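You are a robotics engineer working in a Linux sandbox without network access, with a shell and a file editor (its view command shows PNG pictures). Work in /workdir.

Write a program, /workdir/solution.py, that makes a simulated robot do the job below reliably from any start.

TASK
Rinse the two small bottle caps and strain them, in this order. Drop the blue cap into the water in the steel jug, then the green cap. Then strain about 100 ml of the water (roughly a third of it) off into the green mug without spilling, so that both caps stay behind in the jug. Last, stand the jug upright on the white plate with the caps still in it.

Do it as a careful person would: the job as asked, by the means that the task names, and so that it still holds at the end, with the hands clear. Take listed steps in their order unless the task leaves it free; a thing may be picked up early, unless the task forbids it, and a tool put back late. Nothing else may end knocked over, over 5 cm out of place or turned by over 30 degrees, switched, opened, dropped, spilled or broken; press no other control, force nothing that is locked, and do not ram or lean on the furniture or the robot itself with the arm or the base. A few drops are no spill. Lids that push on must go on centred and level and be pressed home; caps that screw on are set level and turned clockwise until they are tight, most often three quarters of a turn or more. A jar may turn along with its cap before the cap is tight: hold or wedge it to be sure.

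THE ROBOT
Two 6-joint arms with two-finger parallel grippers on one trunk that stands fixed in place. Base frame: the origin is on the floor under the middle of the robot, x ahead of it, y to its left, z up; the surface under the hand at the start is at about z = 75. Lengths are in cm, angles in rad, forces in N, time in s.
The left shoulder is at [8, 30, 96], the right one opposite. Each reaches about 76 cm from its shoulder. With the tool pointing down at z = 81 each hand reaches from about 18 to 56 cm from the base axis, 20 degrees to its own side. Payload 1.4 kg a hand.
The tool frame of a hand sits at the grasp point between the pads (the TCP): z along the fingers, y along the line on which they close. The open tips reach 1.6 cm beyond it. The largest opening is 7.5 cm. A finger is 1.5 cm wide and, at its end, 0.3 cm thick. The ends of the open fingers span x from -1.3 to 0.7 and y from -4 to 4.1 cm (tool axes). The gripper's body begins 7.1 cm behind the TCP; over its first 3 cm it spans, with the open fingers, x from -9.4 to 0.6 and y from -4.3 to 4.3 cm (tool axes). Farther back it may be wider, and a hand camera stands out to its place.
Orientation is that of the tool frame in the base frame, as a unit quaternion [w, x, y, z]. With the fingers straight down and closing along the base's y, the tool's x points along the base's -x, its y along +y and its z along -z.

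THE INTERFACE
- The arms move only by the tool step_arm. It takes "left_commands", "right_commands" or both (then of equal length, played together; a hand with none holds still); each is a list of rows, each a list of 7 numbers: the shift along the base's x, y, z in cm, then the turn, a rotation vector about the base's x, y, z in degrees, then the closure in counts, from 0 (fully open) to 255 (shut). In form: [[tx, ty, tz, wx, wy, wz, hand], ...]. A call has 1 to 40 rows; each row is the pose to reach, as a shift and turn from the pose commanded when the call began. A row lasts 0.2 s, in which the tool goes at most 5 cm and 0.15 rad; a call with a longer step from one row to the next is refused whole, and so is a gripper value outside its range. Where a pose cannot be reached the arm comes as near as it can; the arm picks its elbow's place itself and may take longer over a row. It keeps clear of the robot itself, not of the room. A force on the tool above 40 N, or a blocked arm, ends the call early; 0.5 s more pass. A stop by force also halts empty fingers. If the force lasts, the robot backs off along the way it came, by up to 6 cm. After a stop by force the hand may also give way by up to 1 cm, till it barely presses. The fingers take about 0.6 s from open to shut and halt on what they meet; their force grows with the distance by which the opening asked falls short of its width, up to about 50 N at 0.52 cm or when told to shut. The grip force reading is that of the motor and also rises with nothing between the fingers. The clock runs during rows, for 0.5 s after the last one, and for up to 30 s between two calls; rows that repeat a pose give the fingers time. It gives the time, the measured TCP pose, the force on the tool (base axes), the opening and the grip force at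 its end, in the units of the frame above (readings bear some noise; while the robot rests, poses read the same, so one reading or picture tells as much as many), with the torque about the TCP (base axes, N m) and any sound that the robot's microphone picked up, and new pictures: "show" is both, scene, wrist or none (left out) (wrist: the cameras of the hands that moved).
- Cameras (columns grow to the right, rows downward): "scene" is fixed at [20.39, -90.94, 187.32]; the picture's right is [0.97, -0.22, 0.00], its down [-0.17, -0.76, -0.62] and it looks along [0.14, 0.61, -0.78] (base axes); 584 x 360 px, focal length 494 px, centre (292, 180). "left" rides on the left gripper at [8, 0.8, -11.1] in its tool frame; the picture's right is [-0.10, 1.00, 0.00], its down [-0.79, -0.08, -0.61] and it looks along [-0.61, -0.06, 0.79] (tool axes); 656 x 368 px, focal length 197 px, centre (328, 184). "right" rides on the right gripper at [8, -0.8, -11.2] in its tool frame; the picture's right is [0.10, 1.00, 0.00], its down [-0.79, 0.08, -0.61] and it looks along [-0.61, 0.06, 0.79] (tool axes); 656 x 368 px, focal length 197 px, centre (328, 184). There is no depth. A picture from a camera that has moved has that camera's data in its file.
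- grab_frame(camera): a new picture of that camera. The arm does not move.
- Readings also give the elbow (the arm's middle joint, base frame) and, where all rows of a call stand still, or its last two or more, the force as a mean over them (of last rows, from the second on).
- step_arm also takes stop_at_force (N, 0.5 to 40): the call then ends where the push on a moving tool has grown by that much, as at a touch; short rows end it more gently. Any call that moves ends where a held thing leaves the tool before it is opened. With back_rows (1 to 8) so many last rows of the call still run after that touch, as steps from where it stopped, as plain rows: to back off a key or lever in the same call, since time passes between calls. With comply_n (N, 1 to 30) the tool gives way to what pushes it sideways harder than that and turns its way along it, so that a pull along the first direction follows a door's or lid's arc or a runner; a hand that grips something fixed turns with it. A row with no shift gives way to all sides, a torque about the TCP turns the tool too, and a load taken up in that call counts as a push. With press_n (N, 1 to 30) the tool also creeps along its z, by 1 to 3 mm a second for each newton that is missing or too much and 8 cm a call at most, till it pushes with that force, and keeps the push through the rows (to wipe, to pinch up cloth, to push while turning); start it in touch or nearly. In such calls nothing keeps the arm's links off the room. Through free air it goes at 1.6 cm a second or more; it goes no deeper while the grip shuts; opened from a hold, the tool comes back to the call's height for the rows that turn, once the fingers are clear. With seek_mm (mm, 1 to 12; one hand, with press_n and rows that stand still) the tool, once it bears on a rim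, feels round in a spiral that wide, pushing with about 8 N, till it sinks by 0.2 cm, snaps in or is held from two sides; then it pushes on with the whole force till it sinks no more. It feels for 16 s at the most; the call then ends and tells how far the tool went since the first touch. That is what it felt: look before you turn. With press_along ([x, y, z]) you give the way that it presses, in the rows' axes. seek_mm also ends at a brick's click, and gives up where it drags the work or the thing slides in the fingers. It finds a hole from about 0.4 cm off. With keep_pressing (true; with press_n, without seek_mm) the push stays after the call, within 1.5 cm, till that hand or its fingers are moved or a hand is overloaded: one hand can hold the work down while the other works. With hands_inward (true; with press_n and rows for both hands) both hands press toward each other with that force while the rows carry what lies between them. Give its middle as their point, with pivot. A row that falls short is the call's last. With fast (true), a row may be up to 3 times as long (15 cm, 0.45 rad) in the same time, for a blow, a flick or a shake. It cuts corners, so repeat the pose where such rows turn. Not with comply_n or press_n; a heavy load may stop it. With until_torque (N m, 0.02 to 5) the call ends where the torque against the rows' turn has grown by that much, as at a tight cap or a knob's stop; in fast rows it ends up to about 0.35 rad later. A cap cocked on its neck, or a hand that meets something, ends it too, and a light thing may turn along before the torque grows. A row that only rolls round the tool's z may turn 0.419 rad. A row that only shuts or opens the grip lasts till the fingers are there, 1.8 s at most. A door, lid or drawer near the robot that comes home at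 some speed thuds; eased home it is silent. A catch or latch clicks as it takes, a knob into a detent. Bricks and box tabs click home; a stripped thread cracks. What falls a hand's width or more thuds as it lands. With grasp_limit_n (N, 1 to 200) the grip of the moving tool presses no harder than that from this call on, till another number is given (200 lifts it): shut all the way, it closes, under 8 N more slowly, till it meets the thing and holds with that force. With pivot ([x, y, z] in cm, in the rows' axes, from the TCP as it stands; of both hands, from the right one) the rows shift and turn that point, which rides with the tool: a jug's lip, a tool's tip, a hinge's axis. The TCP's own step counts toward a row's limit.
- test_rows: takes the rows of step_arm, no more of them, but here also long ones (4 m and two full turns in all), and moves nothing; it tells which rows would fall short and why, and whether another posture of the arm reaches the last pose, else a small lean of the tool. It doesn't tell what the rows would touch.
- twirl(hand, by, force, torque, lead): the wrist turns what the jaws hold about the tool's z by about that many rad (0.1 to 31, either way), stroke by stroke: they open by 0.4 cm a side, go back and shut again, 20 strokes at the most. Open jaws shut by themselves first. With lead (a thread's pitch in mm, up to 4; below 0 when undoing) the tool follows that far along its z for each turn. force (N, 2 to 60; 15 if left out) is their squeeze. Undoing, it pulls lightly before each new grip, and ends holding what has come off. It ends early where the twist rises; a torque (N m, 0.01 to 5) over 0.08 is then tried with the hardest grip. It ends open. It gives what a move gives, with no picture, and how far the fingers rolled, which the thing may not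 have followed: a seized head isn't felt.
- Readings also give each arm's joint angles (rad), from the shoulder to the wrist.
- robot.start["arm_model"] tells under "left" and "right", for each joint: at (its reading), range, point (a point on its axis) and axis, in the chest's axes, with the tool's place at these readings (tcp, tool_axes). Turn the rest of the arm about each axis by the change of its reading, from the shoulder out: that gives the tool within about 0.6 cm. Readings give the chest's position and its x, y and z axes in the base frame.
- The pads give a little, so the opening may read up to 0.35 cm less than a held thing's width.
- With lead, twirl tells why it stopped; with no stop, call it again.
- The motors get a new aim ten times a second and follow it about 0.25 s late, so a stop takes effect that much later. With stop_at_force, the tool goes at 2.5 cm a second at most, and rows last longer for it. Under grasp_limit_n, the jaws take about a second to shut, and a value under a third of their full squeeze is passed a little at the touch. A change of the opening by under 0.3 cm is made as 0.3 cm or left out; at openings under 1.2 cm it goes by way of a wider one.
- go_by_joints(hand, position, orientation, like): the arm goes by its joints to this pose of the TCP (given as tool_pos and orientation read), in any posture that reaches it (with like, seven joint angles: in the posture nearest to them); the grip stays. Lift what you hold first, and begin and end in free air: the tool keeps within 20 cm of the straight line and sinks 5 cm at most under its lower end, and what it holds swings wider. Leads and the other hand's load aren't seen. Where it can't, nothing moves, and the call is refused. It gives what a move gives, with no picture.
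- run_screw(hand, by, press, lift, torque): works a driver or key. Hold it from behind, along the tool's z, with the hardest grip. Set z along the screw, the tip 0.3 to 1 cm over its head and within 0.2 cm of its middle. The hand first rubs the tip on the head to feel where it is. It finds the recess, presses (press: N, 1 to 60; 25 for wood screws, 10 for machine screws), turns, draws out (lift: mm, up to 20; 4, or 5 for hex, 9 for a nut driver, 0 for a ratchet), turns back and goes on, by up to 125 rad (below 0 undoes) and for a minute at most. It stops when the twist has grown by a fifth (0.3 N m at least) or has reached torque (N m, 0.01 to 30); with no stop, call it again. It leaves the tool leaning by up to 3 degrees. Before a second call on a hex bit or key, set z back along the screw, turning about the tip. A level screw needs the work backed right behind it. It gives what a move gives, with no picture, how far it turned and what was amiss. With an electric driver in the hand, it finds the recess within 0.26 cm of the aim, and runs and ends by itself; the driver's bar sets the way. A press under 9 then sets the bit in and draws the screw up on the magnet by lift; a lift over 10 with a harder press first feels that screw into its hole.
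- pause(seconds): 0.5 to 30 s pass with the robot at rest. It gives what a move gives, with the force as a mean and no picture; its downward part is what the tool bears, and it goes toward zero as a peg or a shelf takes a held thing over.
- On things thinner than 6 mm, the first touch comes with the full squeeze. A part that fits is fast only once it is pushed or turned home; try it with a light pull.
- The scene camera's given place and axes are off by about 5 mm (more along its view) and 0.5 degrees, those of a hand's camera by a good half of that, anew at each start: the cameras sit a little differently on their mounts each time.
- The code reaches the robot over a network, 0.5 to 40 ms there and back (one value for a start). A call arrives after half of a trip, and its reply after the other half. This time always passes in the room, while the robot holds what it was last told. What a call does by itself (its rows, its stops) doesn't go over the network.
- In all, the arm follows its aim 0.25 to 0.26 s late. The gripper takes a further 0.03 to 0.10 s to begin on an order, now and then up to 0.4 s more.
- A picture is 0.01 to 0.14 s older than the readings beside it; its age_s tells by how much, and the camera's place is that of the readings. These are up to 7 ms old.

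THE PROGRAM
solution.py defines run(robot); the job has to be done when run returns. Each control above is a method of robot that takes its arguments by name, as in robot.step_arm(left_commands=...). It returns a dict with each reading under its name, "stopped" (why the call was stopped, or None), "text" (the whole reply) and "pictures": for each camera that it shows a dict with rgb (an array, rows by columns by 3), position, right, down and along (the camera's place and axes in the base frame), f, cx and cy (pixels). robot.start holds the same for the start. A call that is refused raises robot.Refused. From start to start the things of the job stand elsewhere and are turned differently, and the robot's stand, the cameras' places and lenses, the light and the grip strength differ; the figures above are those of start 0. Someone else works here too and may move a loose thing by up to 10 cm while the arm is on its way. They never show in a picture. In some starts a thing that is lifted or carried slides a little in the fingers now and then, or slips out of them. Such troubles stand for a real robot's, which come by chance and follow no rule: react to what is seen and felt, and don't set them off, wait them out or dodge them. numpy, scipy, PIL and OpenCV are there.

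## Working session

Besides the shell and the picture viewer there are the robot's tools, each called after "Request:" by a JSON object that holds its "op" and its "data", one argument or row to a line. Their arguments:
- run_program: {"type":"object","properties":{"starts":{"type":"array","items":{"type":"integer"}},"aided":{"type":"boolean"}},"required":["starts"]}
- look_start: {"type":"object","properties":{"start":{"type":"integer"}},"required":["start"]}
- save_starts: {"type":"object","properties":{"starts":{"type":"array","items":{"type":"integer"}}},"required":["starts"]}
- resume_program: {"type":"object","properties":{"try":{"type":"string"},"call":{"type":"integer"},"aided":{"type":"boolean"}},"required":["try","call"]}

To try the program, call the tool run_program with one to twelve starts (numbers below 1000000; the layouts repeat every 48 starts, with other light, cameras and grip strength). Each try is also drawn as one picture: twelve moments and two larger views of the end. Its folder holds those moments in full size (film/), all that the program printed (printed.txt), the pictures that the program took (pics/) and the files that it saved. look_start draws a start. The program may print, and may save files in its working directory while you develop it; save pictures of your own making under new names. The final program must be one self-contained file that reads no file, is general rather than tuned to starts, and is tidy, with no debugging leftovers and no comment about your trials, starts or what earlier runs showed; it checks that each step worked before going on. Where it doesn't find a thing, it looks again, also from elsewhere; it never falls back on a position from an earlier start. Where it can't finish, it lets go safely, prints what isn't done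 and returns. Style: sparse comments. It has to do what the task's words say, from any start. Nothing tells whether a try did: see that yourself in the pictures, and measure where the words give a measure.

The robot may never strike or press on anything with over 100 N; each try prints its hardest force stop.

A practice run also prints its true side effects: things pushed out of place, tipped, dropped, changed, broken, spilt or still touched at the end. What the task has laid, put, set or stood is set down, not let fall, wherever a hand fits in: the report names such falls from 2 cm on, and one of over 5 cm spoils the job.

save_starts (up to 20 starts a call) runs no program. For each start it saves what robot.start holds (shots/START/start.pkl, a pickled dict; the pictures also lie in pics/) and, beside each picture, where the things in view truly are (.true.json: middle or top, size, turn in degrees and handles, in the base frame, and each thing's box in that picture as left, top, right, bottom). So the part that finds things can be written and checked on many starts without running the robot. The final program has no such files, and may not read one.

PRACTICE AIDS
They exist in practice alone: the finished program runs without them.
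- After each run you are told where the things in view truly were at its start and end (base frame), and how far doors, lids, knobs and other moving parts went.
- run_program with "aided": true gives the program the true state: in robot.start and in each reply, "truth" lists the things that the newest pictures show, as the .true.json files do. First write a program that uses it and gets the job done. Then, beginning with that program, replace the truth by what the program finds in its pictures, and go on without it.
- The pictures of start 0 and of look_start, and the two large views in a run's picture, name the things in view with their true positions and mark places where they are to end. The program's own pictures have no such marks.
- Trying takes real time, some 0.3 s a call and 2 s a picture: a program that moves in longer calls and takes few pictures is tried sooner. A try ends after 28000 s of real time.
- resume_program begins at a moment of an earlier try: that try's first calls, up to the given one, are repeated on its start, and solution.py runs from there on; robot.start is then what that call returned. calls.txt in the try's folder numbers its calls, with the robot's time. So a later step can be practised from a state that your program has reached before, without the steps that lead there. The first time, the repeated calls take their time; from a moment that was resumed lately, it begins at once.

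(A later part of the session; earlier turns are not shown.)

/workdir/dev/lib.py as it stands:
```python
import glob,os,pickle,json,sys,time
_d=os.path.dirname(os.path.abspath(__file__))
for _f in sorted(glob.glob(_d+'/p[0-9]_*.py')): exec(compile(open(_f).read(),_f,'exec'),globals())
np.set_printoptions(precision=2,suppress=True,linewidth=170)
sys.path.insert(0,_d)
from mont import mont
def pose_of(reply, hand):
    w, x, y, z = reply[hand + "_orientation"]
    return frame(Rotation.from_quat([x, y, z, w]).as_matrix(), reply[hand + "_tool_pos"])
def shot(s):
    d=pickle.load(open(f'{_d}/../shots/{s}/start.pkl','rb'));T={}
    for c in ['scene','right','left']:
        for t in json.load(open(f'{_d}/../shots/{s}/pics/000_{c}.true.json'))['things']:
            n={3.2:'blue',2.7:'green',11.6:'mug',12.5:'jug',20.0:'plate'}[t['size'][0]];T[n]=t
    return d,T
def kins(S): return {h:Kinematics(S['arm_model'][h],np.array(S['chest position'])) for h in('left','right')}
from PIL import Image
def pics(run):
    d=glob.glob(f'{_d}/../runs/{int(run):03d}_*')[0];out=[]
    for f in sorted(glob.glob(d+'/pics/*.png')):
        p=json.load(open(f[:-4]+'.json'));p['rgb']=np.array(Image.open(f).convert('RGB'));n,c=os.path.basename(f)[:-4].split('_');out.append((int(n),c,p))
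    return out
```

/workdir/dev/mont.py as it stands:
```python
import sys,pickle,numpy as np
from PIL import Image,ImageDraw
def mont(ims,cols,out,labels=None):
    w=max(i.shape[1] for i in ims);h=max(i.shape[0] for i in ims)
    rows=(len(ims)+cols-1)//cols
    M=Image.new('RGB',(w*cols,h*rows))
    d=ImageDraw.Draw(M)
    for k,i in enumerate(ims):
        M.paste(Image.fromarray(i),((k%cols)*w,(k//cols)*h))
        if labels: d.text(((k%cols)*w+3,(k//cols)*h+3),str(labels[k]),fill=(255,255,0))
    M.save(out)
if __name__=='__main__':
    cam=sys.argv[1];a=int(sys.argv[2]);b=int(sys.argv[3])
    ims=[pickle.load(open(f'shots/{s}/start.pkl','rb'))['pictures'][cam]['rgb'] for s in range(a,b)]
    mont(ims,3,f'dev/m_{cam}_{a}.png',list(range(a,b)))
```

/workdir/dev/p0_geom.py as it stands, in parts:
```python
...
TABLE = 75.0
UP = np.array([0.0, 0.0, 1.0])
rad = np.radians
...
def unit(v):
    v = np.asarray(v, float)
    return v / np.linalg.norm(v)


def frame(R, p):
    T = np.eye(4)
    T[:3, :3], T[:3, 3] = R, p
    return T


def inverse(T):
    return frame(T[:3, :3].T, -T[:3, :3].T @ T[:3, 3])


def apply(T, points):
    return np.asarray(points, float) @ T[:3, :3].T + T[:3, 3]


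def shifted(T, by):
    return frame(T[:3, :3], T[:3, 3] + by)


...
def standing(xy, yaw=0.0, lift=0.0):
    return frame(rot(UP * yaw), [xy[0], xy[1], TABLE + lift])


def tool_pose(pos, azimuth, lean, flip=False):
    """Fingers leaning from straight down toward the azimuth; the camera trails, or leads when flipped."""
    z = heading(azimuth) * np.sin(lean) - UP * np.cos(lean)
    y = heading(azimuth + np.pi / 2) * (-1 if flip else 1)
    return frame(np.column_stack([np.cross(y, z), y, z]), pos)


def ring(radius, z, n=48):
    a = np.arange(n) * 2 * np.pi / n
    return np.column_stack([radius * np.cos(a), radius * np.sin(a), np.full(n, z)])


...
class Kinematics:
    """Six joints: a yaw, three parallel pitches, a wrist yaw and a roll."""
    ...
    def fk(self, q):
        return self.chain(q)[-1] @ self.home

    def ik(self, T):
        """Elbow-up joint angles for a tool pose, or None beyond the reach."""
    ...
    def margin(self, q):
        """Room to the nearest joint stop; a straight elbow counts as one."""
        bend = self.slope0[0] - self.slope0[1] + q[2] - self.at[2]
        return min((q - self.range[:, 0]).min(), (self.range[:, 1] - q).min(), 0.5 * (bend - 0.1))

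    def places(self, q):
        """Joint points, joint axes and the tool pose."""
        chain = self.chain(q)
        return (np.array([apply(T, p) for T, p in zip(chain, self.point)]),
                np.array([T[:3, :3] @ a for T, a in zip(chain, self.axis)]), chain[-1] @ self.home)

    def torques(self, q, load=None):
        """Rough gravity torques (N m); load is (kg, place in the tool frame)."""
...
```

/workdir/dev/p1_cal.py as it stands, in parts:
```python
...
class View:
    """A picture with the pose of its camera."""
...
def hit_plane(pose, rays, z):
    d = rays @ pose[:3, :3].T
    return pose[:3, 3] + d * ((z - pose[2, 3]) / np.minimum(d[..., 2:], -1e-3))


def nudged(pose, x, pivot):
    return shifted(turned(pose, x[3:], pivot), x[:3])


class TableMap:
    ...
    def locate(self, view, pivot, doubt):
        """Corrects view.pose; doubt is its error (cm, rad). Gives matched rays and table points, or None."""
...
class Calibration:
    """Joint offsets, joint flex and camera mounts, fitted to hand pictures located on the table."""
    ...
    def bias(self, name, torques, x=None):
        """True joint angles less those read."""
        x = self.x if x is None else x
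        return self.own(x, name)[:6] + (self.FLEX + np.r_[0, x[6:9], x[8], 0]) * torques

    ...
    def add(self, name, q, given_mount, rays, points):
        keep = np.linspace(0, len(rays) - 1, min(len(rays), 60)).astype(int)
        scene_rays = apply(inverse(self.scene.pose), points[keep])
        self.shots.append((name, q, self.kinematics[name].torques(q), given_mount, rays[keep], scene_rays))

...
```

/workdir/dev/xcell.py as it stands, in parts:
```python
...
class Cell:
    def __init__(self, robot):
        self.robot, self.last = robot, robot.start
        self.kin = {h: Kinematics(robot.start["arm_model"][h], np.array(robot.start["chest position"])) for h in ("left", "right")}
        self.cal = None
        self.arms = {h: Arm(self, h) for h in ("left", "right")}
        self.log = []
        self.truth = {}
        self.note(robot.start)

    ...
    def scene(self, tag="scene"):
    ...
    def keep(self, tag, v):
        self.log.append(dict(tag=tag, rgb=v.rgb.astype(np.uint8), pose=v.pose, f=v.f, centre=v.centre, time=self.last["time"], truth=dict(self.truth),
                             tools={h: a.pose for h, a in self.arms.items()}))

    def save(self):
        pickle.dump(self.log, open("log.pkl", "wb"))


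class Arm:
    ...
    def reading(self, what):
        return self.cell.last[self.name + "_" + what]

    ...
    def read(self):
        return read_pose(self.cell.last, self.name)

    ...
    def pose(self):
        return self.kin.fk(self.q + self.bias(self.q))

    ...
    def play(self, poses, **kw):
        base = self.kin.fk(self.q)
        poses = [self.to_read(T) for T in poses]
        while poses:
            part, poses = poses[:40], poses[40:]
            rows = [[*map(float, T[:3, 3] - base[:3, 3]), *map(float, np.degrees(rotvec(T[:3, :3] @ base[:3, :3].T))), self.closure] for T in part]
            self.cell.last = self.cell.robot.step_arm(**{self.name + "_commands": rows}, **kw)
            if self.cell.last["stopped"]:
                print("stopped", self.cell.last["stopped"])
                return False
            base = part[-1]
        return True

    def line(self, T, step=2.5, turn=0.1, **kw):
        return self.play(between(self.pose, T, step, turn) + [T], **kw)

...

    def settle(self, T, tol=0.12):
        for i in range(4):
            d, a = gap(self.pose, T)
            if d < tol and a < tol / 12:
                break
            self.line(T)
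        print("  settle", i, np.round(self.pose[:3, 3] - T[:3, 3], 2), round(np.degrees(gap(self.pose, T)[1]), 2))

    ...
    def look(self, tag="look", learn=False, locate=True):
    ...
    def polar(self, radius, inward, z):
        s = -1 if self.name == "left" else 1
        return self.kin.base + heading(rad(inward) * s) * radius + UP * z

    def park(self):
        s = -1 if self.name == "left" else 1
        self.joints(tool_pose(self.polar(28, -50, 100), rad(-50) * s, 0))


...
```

```bash
cd /workdir; cat > dev/p2_plan.py <<'E'


# ---------------------------------------------------------------- shapes and free paths

CAP_SIZE = {"blue": (1.6, 1.3), "green": (1.35, 1.1)}
MUG_RADIUS, MUG_HEIGHT = 3.9, 9.5
PLATE_RADIUS, PLATE_HEIGHT = 9.9, 2.0
JUG_HEIGHT, JUG_MOUTH, JUG_FOOT, JUG_SPOUT = 11.0, 3.45, 4.3, 4.4
# The jug's and the mug's own x points to the handle.
JUG_LIP = np.array([-JUG_SPOUT, 0, JUG_HEIGHT])
JUG_STRAP = np.array([[3.6, 0, 9.1], [4.5, 0, 9.55], [5.5, 0, 9.7], [6.5, 0, 9.5], [7.3, 0, 8.9], [7.85, 0, 8.0],
                      [8.0, 0, 7.2], [7.8, 0, 6.1], [7.2, 0, 5.0], [6.3, 0, 4.0], [5.3, 0, 3.35], [4.3, 0, 3.05]])
MUG_EAR = np.array([[4.3, 0, 7.9], [5.5, 0, 8.1], [6.7, 0, 7.3], [7.2, 0, 5.9], [6.9, 0, 4.4], [5.9, 0, 3.2],
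                    [4.5, 0, 2.5]])
# Upright cylinders that enclose each thing: offset along its x, radius, height.
COLUMNS = {"jug": [(0, JUG_FOOT, 6), (0, 3.8, JUG_HEIGHT), (-3.4, 1.1, JUG_HEIGHT), (5, 1.1, 9.8), (7, 1.1, 9.6)],
           "mug": [(0, MUG_RADIUS, MUG_HEIGHT), (5, 1.2, 8.7), (6.7, 1.1, 8.3)],
           "plate": [(0, PLATE_RADIUS, PLATE_HEIGHT)],
           "blue": [(0, *CAP_SIZE["blue"])], "green": [(0, *CAP_SIZE["green"])]}


def jug_radius(h):
    return np.maximum(JUG_FOOT - 0.09 * h, JUG_MOUTH)


JUG_SKIN = np.vstack([ring(jug_radius(h), h, 16) for h in (0, 2, 4, 6, 7.5, 9, JUG_HEIGHT)] + [JUG_LIP, JUG_STRAP])


def hand_balls(width):
    """Balls (x, y, z, radius) that fill the hand and its camera, in the tool frame."""
    balls = [(x, s * (width / 2 + y), z, r) for s in (-1, 1)
             for x, y, z, r in ((0, 0.1, 0.9, 0.7), (-0.6, 0.2, -0.6, 1.1), (-1.2, 0.5, -2.6, 1.7), (-2.2, 0.9, -5.2, 2.6))]
    balls += [(x, y, -9, 2.3) for x in (-7.4, -4.4, -1.4) for y in (-3, 0, 3)]
    return np.array(balls + [(-4.4, 0, -12.5, 3.6), (3, 0, -12.3, 1.5), (8, 0, -11.3, 2.4)])


def arm_balls(kin, q, width):
    """Balls for a whole arm in the base frame, and the tool pose."""
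    P, _, T = kin.places(q)
    hand = hand_balls(width)
    wrist = apply(T, kin.wrist)
    links = np.vstack([np.linspace(P[1], P[2], 5)[2:], np.linspace(P[2], P[3], 6)[1:], wrist,
                       wrist + 4.5 * unit(P[4] - wrist)])
    return np.vstack([np.column_stack([apply(T, hand[:, :3]), hand[:, 3]]),
                      np.column_stack([links, np.full(len(links), 4.2)])]), T


class Obstacles:
    """Things on the table, the robot's own stand and the other arm."""

    def __init__(self, things, balls):
        self.columns = np.array([[*apply(T, [x, 0, 0])[:2], r, TABLE + h]
                                 for name, T in things.items() for x, r, h in COLUMNS[name]] + [[0, 0, 6, 200]])
        self.balls = balls

    def room(self, balls):
        """Least distance of balls from anything but the table top."""
        P, r, C = balls[:, :3], balls[:, 3], self.columns
        side = np.linalg.norm(P[:, None, :2] - C[:, :2], axis=2) - C[:, 2]
        over = P[:, 2:] - C[:, 3]
        things = np.hypot(np.maximum(side, 0), np.maximum(over, 0)) + np.minimum(np.maximum(side, over), 0)
        stand = np.maximum.reduce([P[:, 0] - 15, abs(P[:, 1]) - 45, P[:, 2] - 92])
        arm = np.linalg.norm(P[:, None] - self.balls[:, :3], axis=2) - self.balls[:, 3] - 1.5
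        return (np.minimum.reduce([things.min(axis=1), stand, arm.min(axis=1)]) - r).min()


def headroom(balls):
    return (balls[:, 2] - balls[:, 3]).min() - TABLE


def route(start, goal, weights, slack, detour, tries=300):
    """Corners of a short path along which slack stays above zero, or no worse than at the nearer end."""
    ends = min(slack(start), 0), min(slack(goal), 0)

    def length(a, b):
        return np.linalg.norm((a - b) * weights)

    def free(a, b):
        steps = np.linspace(a, b, int(length(a, b) / 1.5) + 2)[1:-1]
        for x in steps[np.argsort(np.arange(len(steps)) % 4, kind="stable")]:
            allowed = min(0, ends[0] + 0.15 * length(x, start), ends[1] + 0.15 * length(x, goal))
            if slack(x) < allowed - 0.2:
                return False
        return True

    if free(start, goal):
        return [start, goal]
    dice = np.random.default_rng(0)
    vias = sorted((detour(dice) for _ in range(tries)), key=lambda v: length(start, v) + length(v, goal))
    first, last = [], []
    for via in vias:
        if slack(via) > 0:
            a, b = free(start, via), free(via, goal)
            if a and b:
                return [start, via, goal]
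            first += [via] * a
            last += [via] * b
    for a in first[:8]:
        for b in last[:8]:
            if free(a, b):
                return [start, a, b, goal]
    return None
E
python3 - <<'E'
s=open('/workdir/dev/xcell.py').read()
s=s.replace('''    def settle(self''','''    def obstacles(self, ignore=()):
        other = self.cell.arms["left" if self.name == "right" else "right"]
        things = {n: standing(t["centre"], rad(t["yaw"])) for n, t in self.cell.truth.items() if n in COLUMNS and n not in ignore and not (n in CAP_SIZE and t["centre"][2] > 76.5)}
        return Obstacles(things, arm_balls(other.kin, other.q, 7.5)[0])

    def slack(self, q, obs, keep=2.5):
        balls, T = arm_balls(self.kin, q, self.reading("gripper_width"))
        return min(obs.room(balls) - keep, headroom(balls) - 1.5, 30 * (self.kin.margin(q) - 0.03))

    def travel(self, T):
        obs = self.obstacles()
        q0, q1 = self.q + self.bias(self.q), self.kin.ik(T)

        def detour(dice):
            s = dice.uniform(0, 1)
            return q0 + (q1 - q0) * s + dice.normal(size=6) * [0.25, 0.3, 0.3, 0.4, 0.3, 0.3] + [0, -0.2, -0.1, -0.1, 0, 0]

        W = np.array([45, 45, 35, 22, 17, 10])
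        path = route(q0, q1, W, lambda q: self.slack(q, obs), detour)
        if path is None:
            print("no path")
            return False
        qs = np.vstack([np.linspace(a, b, int(max(np.abs(b - a)[1:].sum() + abs(b - a)[0], np.abs((b - a) * W).sum() / 35) / 0.11) + 2)[1:] for a, b in zip(path, path[1:])])
        self.before = qs[-2]
        return self.play([self.kin.fk(q) for q in qs] + [T])

    def settle(self''')
s=s.replace("tools={h: a.pose for h, a in self.arms.items()}))","tools={h: a.pose for h, a in self.arms.items()}, last={k: v for k, v in self.last.items() if k not in ('pictures', 'text')}, hist=list(self.hist)))")
s=s.replace("        self.log = []\n","        self.log = []\n        self.hist = []\n")
s=s.replace("        base = self.kin.fk(self.q)\n","        base = self.kin.fk(self.q)\n        self.cell.hist = [self.q] + [self.kin.ik(T) for T in poses]\n")
open('/workdir/dev/xcell.py','w').write(s)
E
cat > dev/x3.py <<'E'
def run(robot):
    cell = Cell(robot)
    try:
        go(cell)
    finally:
        cell.save()


def go(cell):
    for a in cell.arms.values():
        a.line(shifted(a.pose, UP * 11))
        a.park()
    cell.cal = Calibration(cell.kin, cell.scene())
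    cell.scene(); cell.scene()
    rng = np.random.default_rng(3)
    for a in cell.arms.values():
        n = 0
        while n < 24:
            p = a.polar(rng.uniform(25, 72), rng.uniform(-10, 65), rng.uniform(80, 104))
            T = tool_pose(p, rng.uniform(-np.pi, np.pi), rad(rng.uniform(0, 55)), rng.random() < 0.5)
            q = a.kin.ik(T)
            if q is None or a.slack(q, a.obstacles()) < 1.5 or p[0] < 28 or p[0] > 72:
                continue
            C = T @ a.given_mount
            d = C[:3, :3] @ unit([0, -0.5, 1])
            hit = hit_plane(C, unit([0, -0.5, 1]), TABLE)
            if d[2] > -0.75 or not (32 < hit[0] < 78 and abs(hit[1]) < 38) or C[2, 3] < 88:
                continue
            if a.travel(T):
                a.look("cal " + a.name, locate=False)
                n += 1
        s = -1 if a.name == "left" else 1
        a.travel(tool_pose(a.polar(28, -50, 100), rad(-50) * s, 0))
E
cat dev/p0_geom.py dev/p1_cal.py dev/p2_plan.py dev/xcell.py dev/x3.py > solution.py
```

```text
(no output)
```

Request:
{"op": "run_program", "data": {
  "starts": [6,23],
  "aided": true
}}

```text
start 6: the program ran to its end; ended at 348 s after 115 calls; force stops 0; side effects: mug tipped; mug was pushed out of place; picture: runs/006_start6/film.png
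truly, at the start (base frame, cm): lid middle [37.0, 19.1, 75.6], turned -90.0 degrees; steel milk jug middle [42.5, 4.1, 80.5], turned -153.0 degrees; lid middle [31.0, -1.9, 75.5], turned -90.0 degrees; mug middle [50.0, -16.6, 79.7], turned -89.0 degrees; side plate middle [58.4, 37.9, 76.0], turned -142.0 degrees
truly, at the end (base frame, cm): lid middle [37.0, 19.1, 75.6], turned -90.0 degrees; steel milk jug middle [42.5, 4.1, 80.5], turned -153.0 degrees; lid middle [31.0, -1.9, 75.5], turned -90.0 degrees; mug middle [39.9, -12.9, 78.1], turned -71.0 degrees; side plate middle [58.4, 37.9, 76.0], turned -142.0 degrees

start 23: the program ran to its end; ended at 367 s after 117 calls; force stops 0; side effects: none; picture: runs/006_start23/film.png
truly, at the start (base frame, cm): lid middle [42.0, 22.6, 75.6], turned -90.0 degrees; steel milk jug middle [49.8, 12.0, 80.5], turned -113.0 degrees; lid middle [36.0, 1.6, 75.5], turned -90.0 degrees; mug middle [57.8, -10.2, 79.7], turned -17.0 degrees; side plate middle [74.5, 26.1, 76.0], turned 42.0 degrees
truly, at the end (base frame, cm): lid middle [42.0, 22.6, 75.6], turned -90.0 degrees; steel milk jug middle [49.8, 12.0, 80.5], turned -113.0 degrees; lid middle [36.0, 1.6, 75.5], turned -90.0 degrees; mug middle [57.8, -10.2, 79.7], turned -17.0 degrees; side plate middle [74.5, 26.1, 76.0], turned 42.0 degrees
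```

```bash
cd /workdir; cat runs/006_start6/printed.txt | head; cat > dev/t12.py <<'E'
import sys;sys.path.insert(0,'dev')
from lib import *
L=pickle.load(open('runs/006_start6/log.pkl','rb'));d,T=shot(6);K=kins(d)
prev=None
for i,e in enumerate(L):
    c=e['truth']['mug']['centre']
    if prev and c!=prev:
        print(i,e['tag'],c,e['time'],L[i-1]['time']);h=e['tag'].split()[1]
        things={n:standing(t['centre'],rad(t['yaw'])) for n,t in L[i-1]['truth'].items()}
        ob=Obstacles(things,np.array([[0,0,0,1.]]))
        for q in e['hist'][::2]:
            b,P=arm_balls(K[h],q,7.5);k=np.argmin([ob.room(x[None]) for x in b]);print(q,P[:3,3],round(ob.room(b),1),k)
        print(np.array(e['last'][h+'_joint angles'])[Kinematics.JOINTS]);break
    prev=c
E
python3 dev/t12.py
```

```text
34 cal right [45.5, -10.7, 80.4] 227.2 218.9
[-0.18  0.92  1.09  0.95  1.61  0.31] [ 53.08 -38.1   82.66] 7.8 20
[-0.14  0.88  1.17  0.92  1.64  0.31] [ 52.31 -36.17  82.34] 7.8 6
[-0.09  0.82  1.22  0.89  1.66  0.31] [ 52.53 -34.44  83.69] 6.6 6
[-0.05  0.76  1.27  0.86  1.69  0.31] [ 52.63 -32.69  85.03] 5.5 4
[0.   0.71 1.33 0.82 1.71 0.31] [ 52.59 -30.95  86.35] 4.4 4
[0.05 0.65 1.38 0.79 1.74 0.31] [ 52.42 -29.21  87.65] 4.0 4
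[0.09 0.59 1.43 0.75 1.76 0.31] [ 52.12 -27.5   88.94] 4.4 4
[0.14 0.53 1.48 0.72 1.79 0.31] [ 51.69 -25.82  90.19] 4.6 4
[0.19 0.47 1.53 0.69 1.81 0.31] [ 51.15 -24.18  91.42] 5.2 4
[0.23 0.41 1.58 0.65 1.84 0.32] [ 50.49 -22.6   92.61] 6.4 4
[0.28 0.35 1.63 0.62 1.86 0.32] [ 49.73 -21.08  93.76] 7.5 4
[0.32 0.33 1.68 0.61 1.88 0.37] [ 48.62 -19.56  93.43] 7.3 4
[0.35 0.34 1.71 0.61 1.88 0.49] [ 47.2 -18.1  91.7] 5.6 4
[0.39 0.36 1.75 0.62 1.89 0.61] [ 45.7  -16.75  90.06] 4.1 4
[0.42 0.37 1.78 0.63 1.9  0.73] [ 44.15 -15.54  88.48] 3.2 4
[0.46 0.38 1.82 0.64 1.9  0.85] [ 42.55 -14.48  86.99] 3.5 4
[0.49 0.39 1.85 0.65 1.91 0.97] [ 40.92 -13.56  85.56] 4.7 5
[0.53 0.41 1.89 0.65 1.91 1.08] [ 39.27 -12.79  84.2 ] 5.8 5
[0.56 0.42 1.92 0.66 1.92 1.2 ] [ 37.61 -12.18  82.91] 6.8 7
[0.58 0.42 1.94 0.66 1.92 1.26] [ 36.78 -11.93  82.29] 6.7 7
[0.57 0.41 1.92 0.63 1.92 1.24]
```

View /workdir/runs/006_start6/film.png

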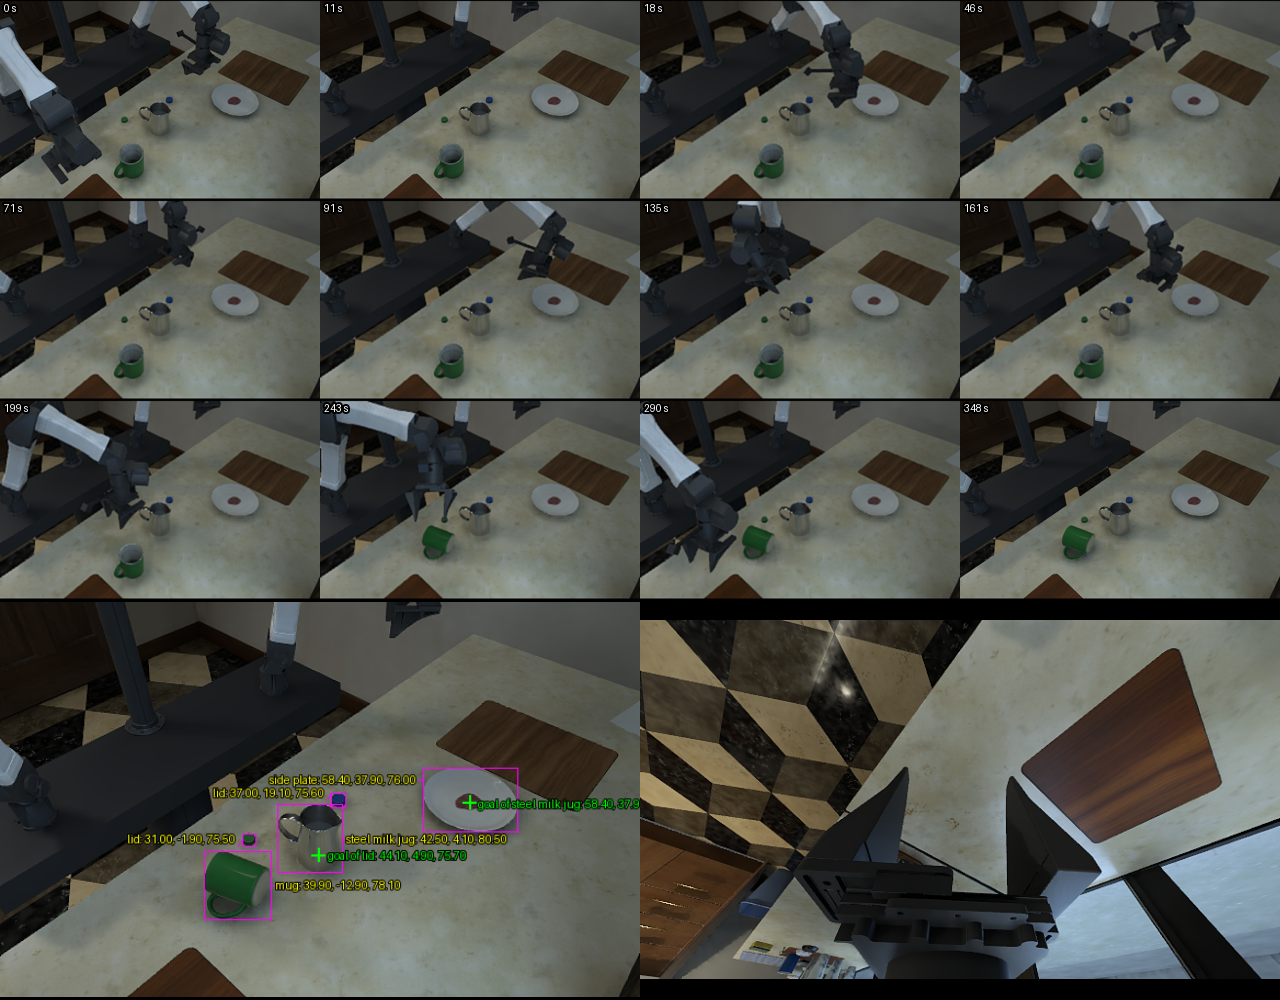

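```bash
cd /workdir; cat > dev/t13.py <<'E'
import sys;sys.path.insert(0,'dev')
from lib import *
for st in(23,6):
  L=pickle.load(open(f'runs/006_start{st}/log.pkl','rb'));d,T=shot(st);K=kins(d)
  for h in('left','right'):
    k=K[h];E=[e for e in L if e['tag']=='cal '+h]
    def res(x,out=False):
        C=None;R=[];D=[]
        for e in E:
            q0=e['hist'][0];B=k.fk(q0);qt=e['hist'][-1];Tt=k.fk(qt-Calibration.FLEX*k.torques(qt))
            if C is None: C=nudged(B,x[:6],B[:3,3])
            C=frame(Tt[:3,:3]@B[:3,:3].T@C[:3,:3],C[:3,3]+Tt[:3,3]-B[:3,3])
            qc=k.ik(C);qr=np.array(e['last'][h+'_joint angles'])[Kinematics.JOINTS]
            if qc is None: R.append(np.zeros(6));continue
            H=np.array(e['hist']);s=np.zeros(6)
            for dq in np.diff(H,axis=0): s=np.clip(s+dq/0.015,-1,1)
            g=k.torques(qr)
            R.append((qr-qc)-(-x[6:12]*s+x[12:18]*g));D.append(qr-qc)
        return np.array(R) if not out else (np.array(R),np.array(D))
    s=least_squares(lambda x:np.r_[res(x).ravel()/0.003,x/np.r_[[1]*3,[.03]*9,[.01]*6]],np.zeros(18))
    R,D=res(s.x,True)
    print(st,h,'fric',np.degrees(s.x[6:12]),'sag',np.degrees(s.x[12:18]),'rms',np.degrees(R.std(0)),'raw',np.degrees(D.std(0)),s.x[:3])
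E
python3 dev/t13.py
cat > dev/t14.py <<'E'
import sys;sys.path.insert(0,'dev')
from lib import *
def view(e):
    v=View.__new__(View);v.rgb=e['rgb'].astype(np.float32);v.pose=e['pose'];v.f=e['f'];v.centre=e['centre'];v.free=np.ones(v.rgb.shape[:2],np.uint8);return v
if __name__=='__main__':
  for st in(23,6):
    L=pickle.load(open(f'runs/006_start{st}/log.pkl','rb'));d,T=shot(st);K=kins(d);GM={h:inverse(pose_of(d,h))@View(d['pictures'][h]).pose for h in K}
    sc=view(L[0]);sc.rgb=(sc.rgb+L[1]['rgb']+L[2]['rgb'])/3
    print('noise',np.std(L[1]['rgb'].astype(float)-L[2]['rgb'])/1.41)
    cal=Calibration(K,sc);out=[]
    for e in L[3:]:
        h=e['tag'].split()[1];v=view(e);v.support=None;q=np.array(e['last'][h+'_joint angles'])[Kinematics.JOINTS]
        f=cal.map.locate(v,e['tools'][h][:3,3],(1,0.06))
        if not f: print('fail',h,v.support,v.eye);continue
        H=np.array(e['hist']);s=np.zeros(6)
        for dq in np.diff(H,axis=0): s=np.clip(s+dq/0.015,-1,1)
        cal.add(h,q,GM[h],*f);out.append(s)
    pickle.dump((cal.shots,out,sc.rgb,L[0]),open(f'dev/shots{st}.pkl','wb'))
E
python3 dev/t14.py
```

```text
23 left fric [0.22 0.59 0.24 0.05 0.24 0.28] sag [ 0.    0.03 -0.07  0.2   0.43 -0.01] rms [0.15 0.28 0.39 0.25 0.14 0.17] raw [0.25 0.6  0.46 0.25 0.3  0.32] [-0.27  0.03  0.19]
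23 right fric [0.17 0.62 0.29 0.24 0.39 0.3 ] sag [ 0.   -0.01  0.03  0.37  0.09  0.02] rms [0.17 0.22 0.28 0.25 0.17 0.17] raw [0.25 0.69 0.43 0.38 0.44 0.34] [ 0.07  0.28 -0.1 ]
6 left fric [0.22 0.59 0.24 0.18 0.35 0.27] sag [ 0.    0.01 -0.01 -0.06  0.56 -0.  ] rms [0.11 0.21 0.23 0.17 0.13 0.14] raw [0.24 0.61 0.33 0.24 0.41 0.3 ] [-0.08  0.05  0.13]
6 right fric [0.15 0.47 0.34 0.3  0.29 0.35] sag [ 0.   -0.02  0.04  0.22  0.39  0.01] rms [0.12 0.17 0.27 0.26 0.19 0.16] raw [0.19 0.5  0.43 0.41 0.38 0.38] [ 0.19 -0.04  0.06]
noise 1.0260766104837191
noise 2.4711697473434002
fail right None [ 43.32 -34.18  91.05]
fail right None [ 53.15 -24.    91.52]
```

```bash
cd /workdir; ls -la . dev runs; wc -l dev/*.py
```

```text
.:
total 60
drwxr-xr-x  7 agent agent  4096 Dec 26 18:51 .
drwxr-xr-x 22 root  root   4096 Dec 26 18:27 ..
drwxr-xr-x  2 agent agent  4096 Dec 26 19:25 dev
drwxr-xr-x  2 agent agent  4096 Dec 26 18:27 pics
drwxr-xr-x  7 agent agent  4096 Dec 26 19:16 runs
drwxr-xr-x 38 agent agent  4096 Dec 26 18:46 shots
-rw-r--r--  1 agent agent 30027 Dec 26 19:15 solution.py
drwxr-xr-x  3 agent agent  4096 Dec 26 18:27 start0

dev:
total 21968
drwxr-xr-x 2 agent agent    4096 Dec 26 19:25 .
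drwxr-xr-x 7 agent agent    4096 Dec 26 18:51 ..
-rw-r--r-- 1 agent agent     785 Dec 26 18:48 camerr.py
-rw-r--r-- 1 agent agent 1217585 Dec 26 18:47 crop.png
-rw-r--r-- 1 agent agent     587 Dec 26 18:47 crop.py
-rw-r--r-- 1 agent agent    3558 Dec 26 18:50 kin.py
-rw-r--r-- 1 agent agent    1190 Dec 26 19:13 lib.py
-rw-r--r-- 1 agent agent 3580130 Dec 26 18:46 m_right_0.png
-rw-r--r-- 1 agent agent 3639767 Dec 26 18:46 m_scene_0.png
-rw-r--r-- 1 agent agent 3619128 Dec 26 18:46 m_scene_12.png
-rw-r--r-- 1 agent agent     696 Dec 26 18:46 mont.py
-rw-r--r-- 1 agent agent     687 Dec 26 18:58 ortho.py
-rw-r--r-- 1 agent agent    5977 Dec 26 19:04 p0_geom.py
-rw-r--r-- 1 agent agent    9775 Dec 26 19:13 p1_cal.py
-rw-r--r-- 1 agent agent    4634 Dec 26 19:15 p2_plan.py
-rw-r--r-- 1 agent agent    4381 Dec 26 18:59 reg0.py
-rw-r--r-- 1 agent agent 3312105 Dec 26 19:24 shots23.pkl
-rw-r--r-- 1 agent agent 3302441 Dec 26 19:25 shots6.pkl
-rw-r--r-- 1 agent agent     476 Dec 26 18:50 t1.py
-rw-r--r-- 1 agent agent    1431 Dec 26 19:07 t10.py
-rw-r--r-- 1 agent agent    1117 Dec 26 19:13 t11.py
-rw-r--r-- 1 agent agent     682 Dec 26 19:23 t12.py
-rw-r--r-- 1 agent agent    1213 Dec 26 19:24 t13.py
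-rw-r--r-- 1 agent agent    1063 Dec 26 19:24 t14.py
-rw-r--r-- 1 agent agent     480 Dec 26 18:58 t2.py
-rw-r--r-- 1 agent agent    1956 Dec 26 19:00 t3.py
-rw-r--r-- 1 agent agent    1089 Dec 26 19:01 t4.py
-rw-r--r-- 1 agent agent     403 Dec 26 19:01 t5.py
-rw-r--r-- 1 agent agent     622 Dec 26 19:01 t6.py
-rw-r--r-- 1 agent agent     683 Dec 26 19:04 t7.py
-rw-r--r-- 1 agent agent    1696 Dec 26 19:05 t8.py
-rw-r--r-- 1 agent agent    1477 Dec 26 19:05 t9.py
-rw-r--r-- 1 agent agent     584 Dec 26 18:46 tab.py
-rw-r--r-- 1 agent agent     984 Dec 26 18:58 truepose.py
-rw-r--r-- 1 agent agent 2854636 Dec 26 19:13 v.png
-rw-r--r-- 1 agent agent     421 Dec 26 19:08 v.py
-rw-r--r-- 1 agent agent    1573 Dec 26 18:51 x1.py
-rw-r--r-- 1 agent agent    2342 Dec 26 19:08 x2.py
-rw-r--r-- 1 agent agent    1193 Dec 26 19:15 x3.py
-rw-r--r-- 1 agent agent    2665 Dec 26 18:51 xbase.py
-rw-r--r-- 1 agent agent    8448 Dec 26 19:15 xcell.py
-rw-r--r-- 1 agent agent  782519 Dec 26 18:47 z.png

runs:
total 28
drwxr-xr-x 7 agent agent 4096 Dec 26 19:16 .
drwxr-xr-x 7 agent agent 4096 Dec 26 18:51 ..
drwxr-xr-x 3 agent agent 4096 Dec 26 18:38 002_start1
drwxr-xr-x 4 agent agent 4096 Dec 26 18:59 004_start6
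drwxr-xr-x 4 agent agent 4096 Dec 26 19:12 005_start6
drwxr-xr-x 4 agent agent 4096 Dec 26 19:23 006_start23
drwxr-xr-x 4 agent agent 4096 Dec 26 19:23 006_start6
   14 dev/camerr.py
   13 dev/crop.py
  103 dev/kin.py
   22 dev/lib.py
   15 dev/mont.py
   18 dev/ortho.py
  174 dev/p0_geom.py
  211 dev/p1_cal.py
  102 dev/p2_plan.py
   92 dev/reg0.py
   12 dev/t1.py
   36 dev/t10.py
   21 dev/t11.py
   14 dev/t12.py
   22 dev/t13.py
   18 dev/t14.py
   11 dev/t2.py
   31 dev/t3.py
   24 dev/t4.py
   10 dev/t5.py
   15 dev/t6.py
   14 dev/t7.py
   26 dev/t8.py
   28 dev/t9.py
   10 dev/tab.py
   19 dev/truepose.py
    8 dev/v.py
   39 dev/x1.py
   61 dev/x2.py
   33 dev/x3.py
   74 dev/xbase.py
  195 dev/xcell.py
 1485 total
```

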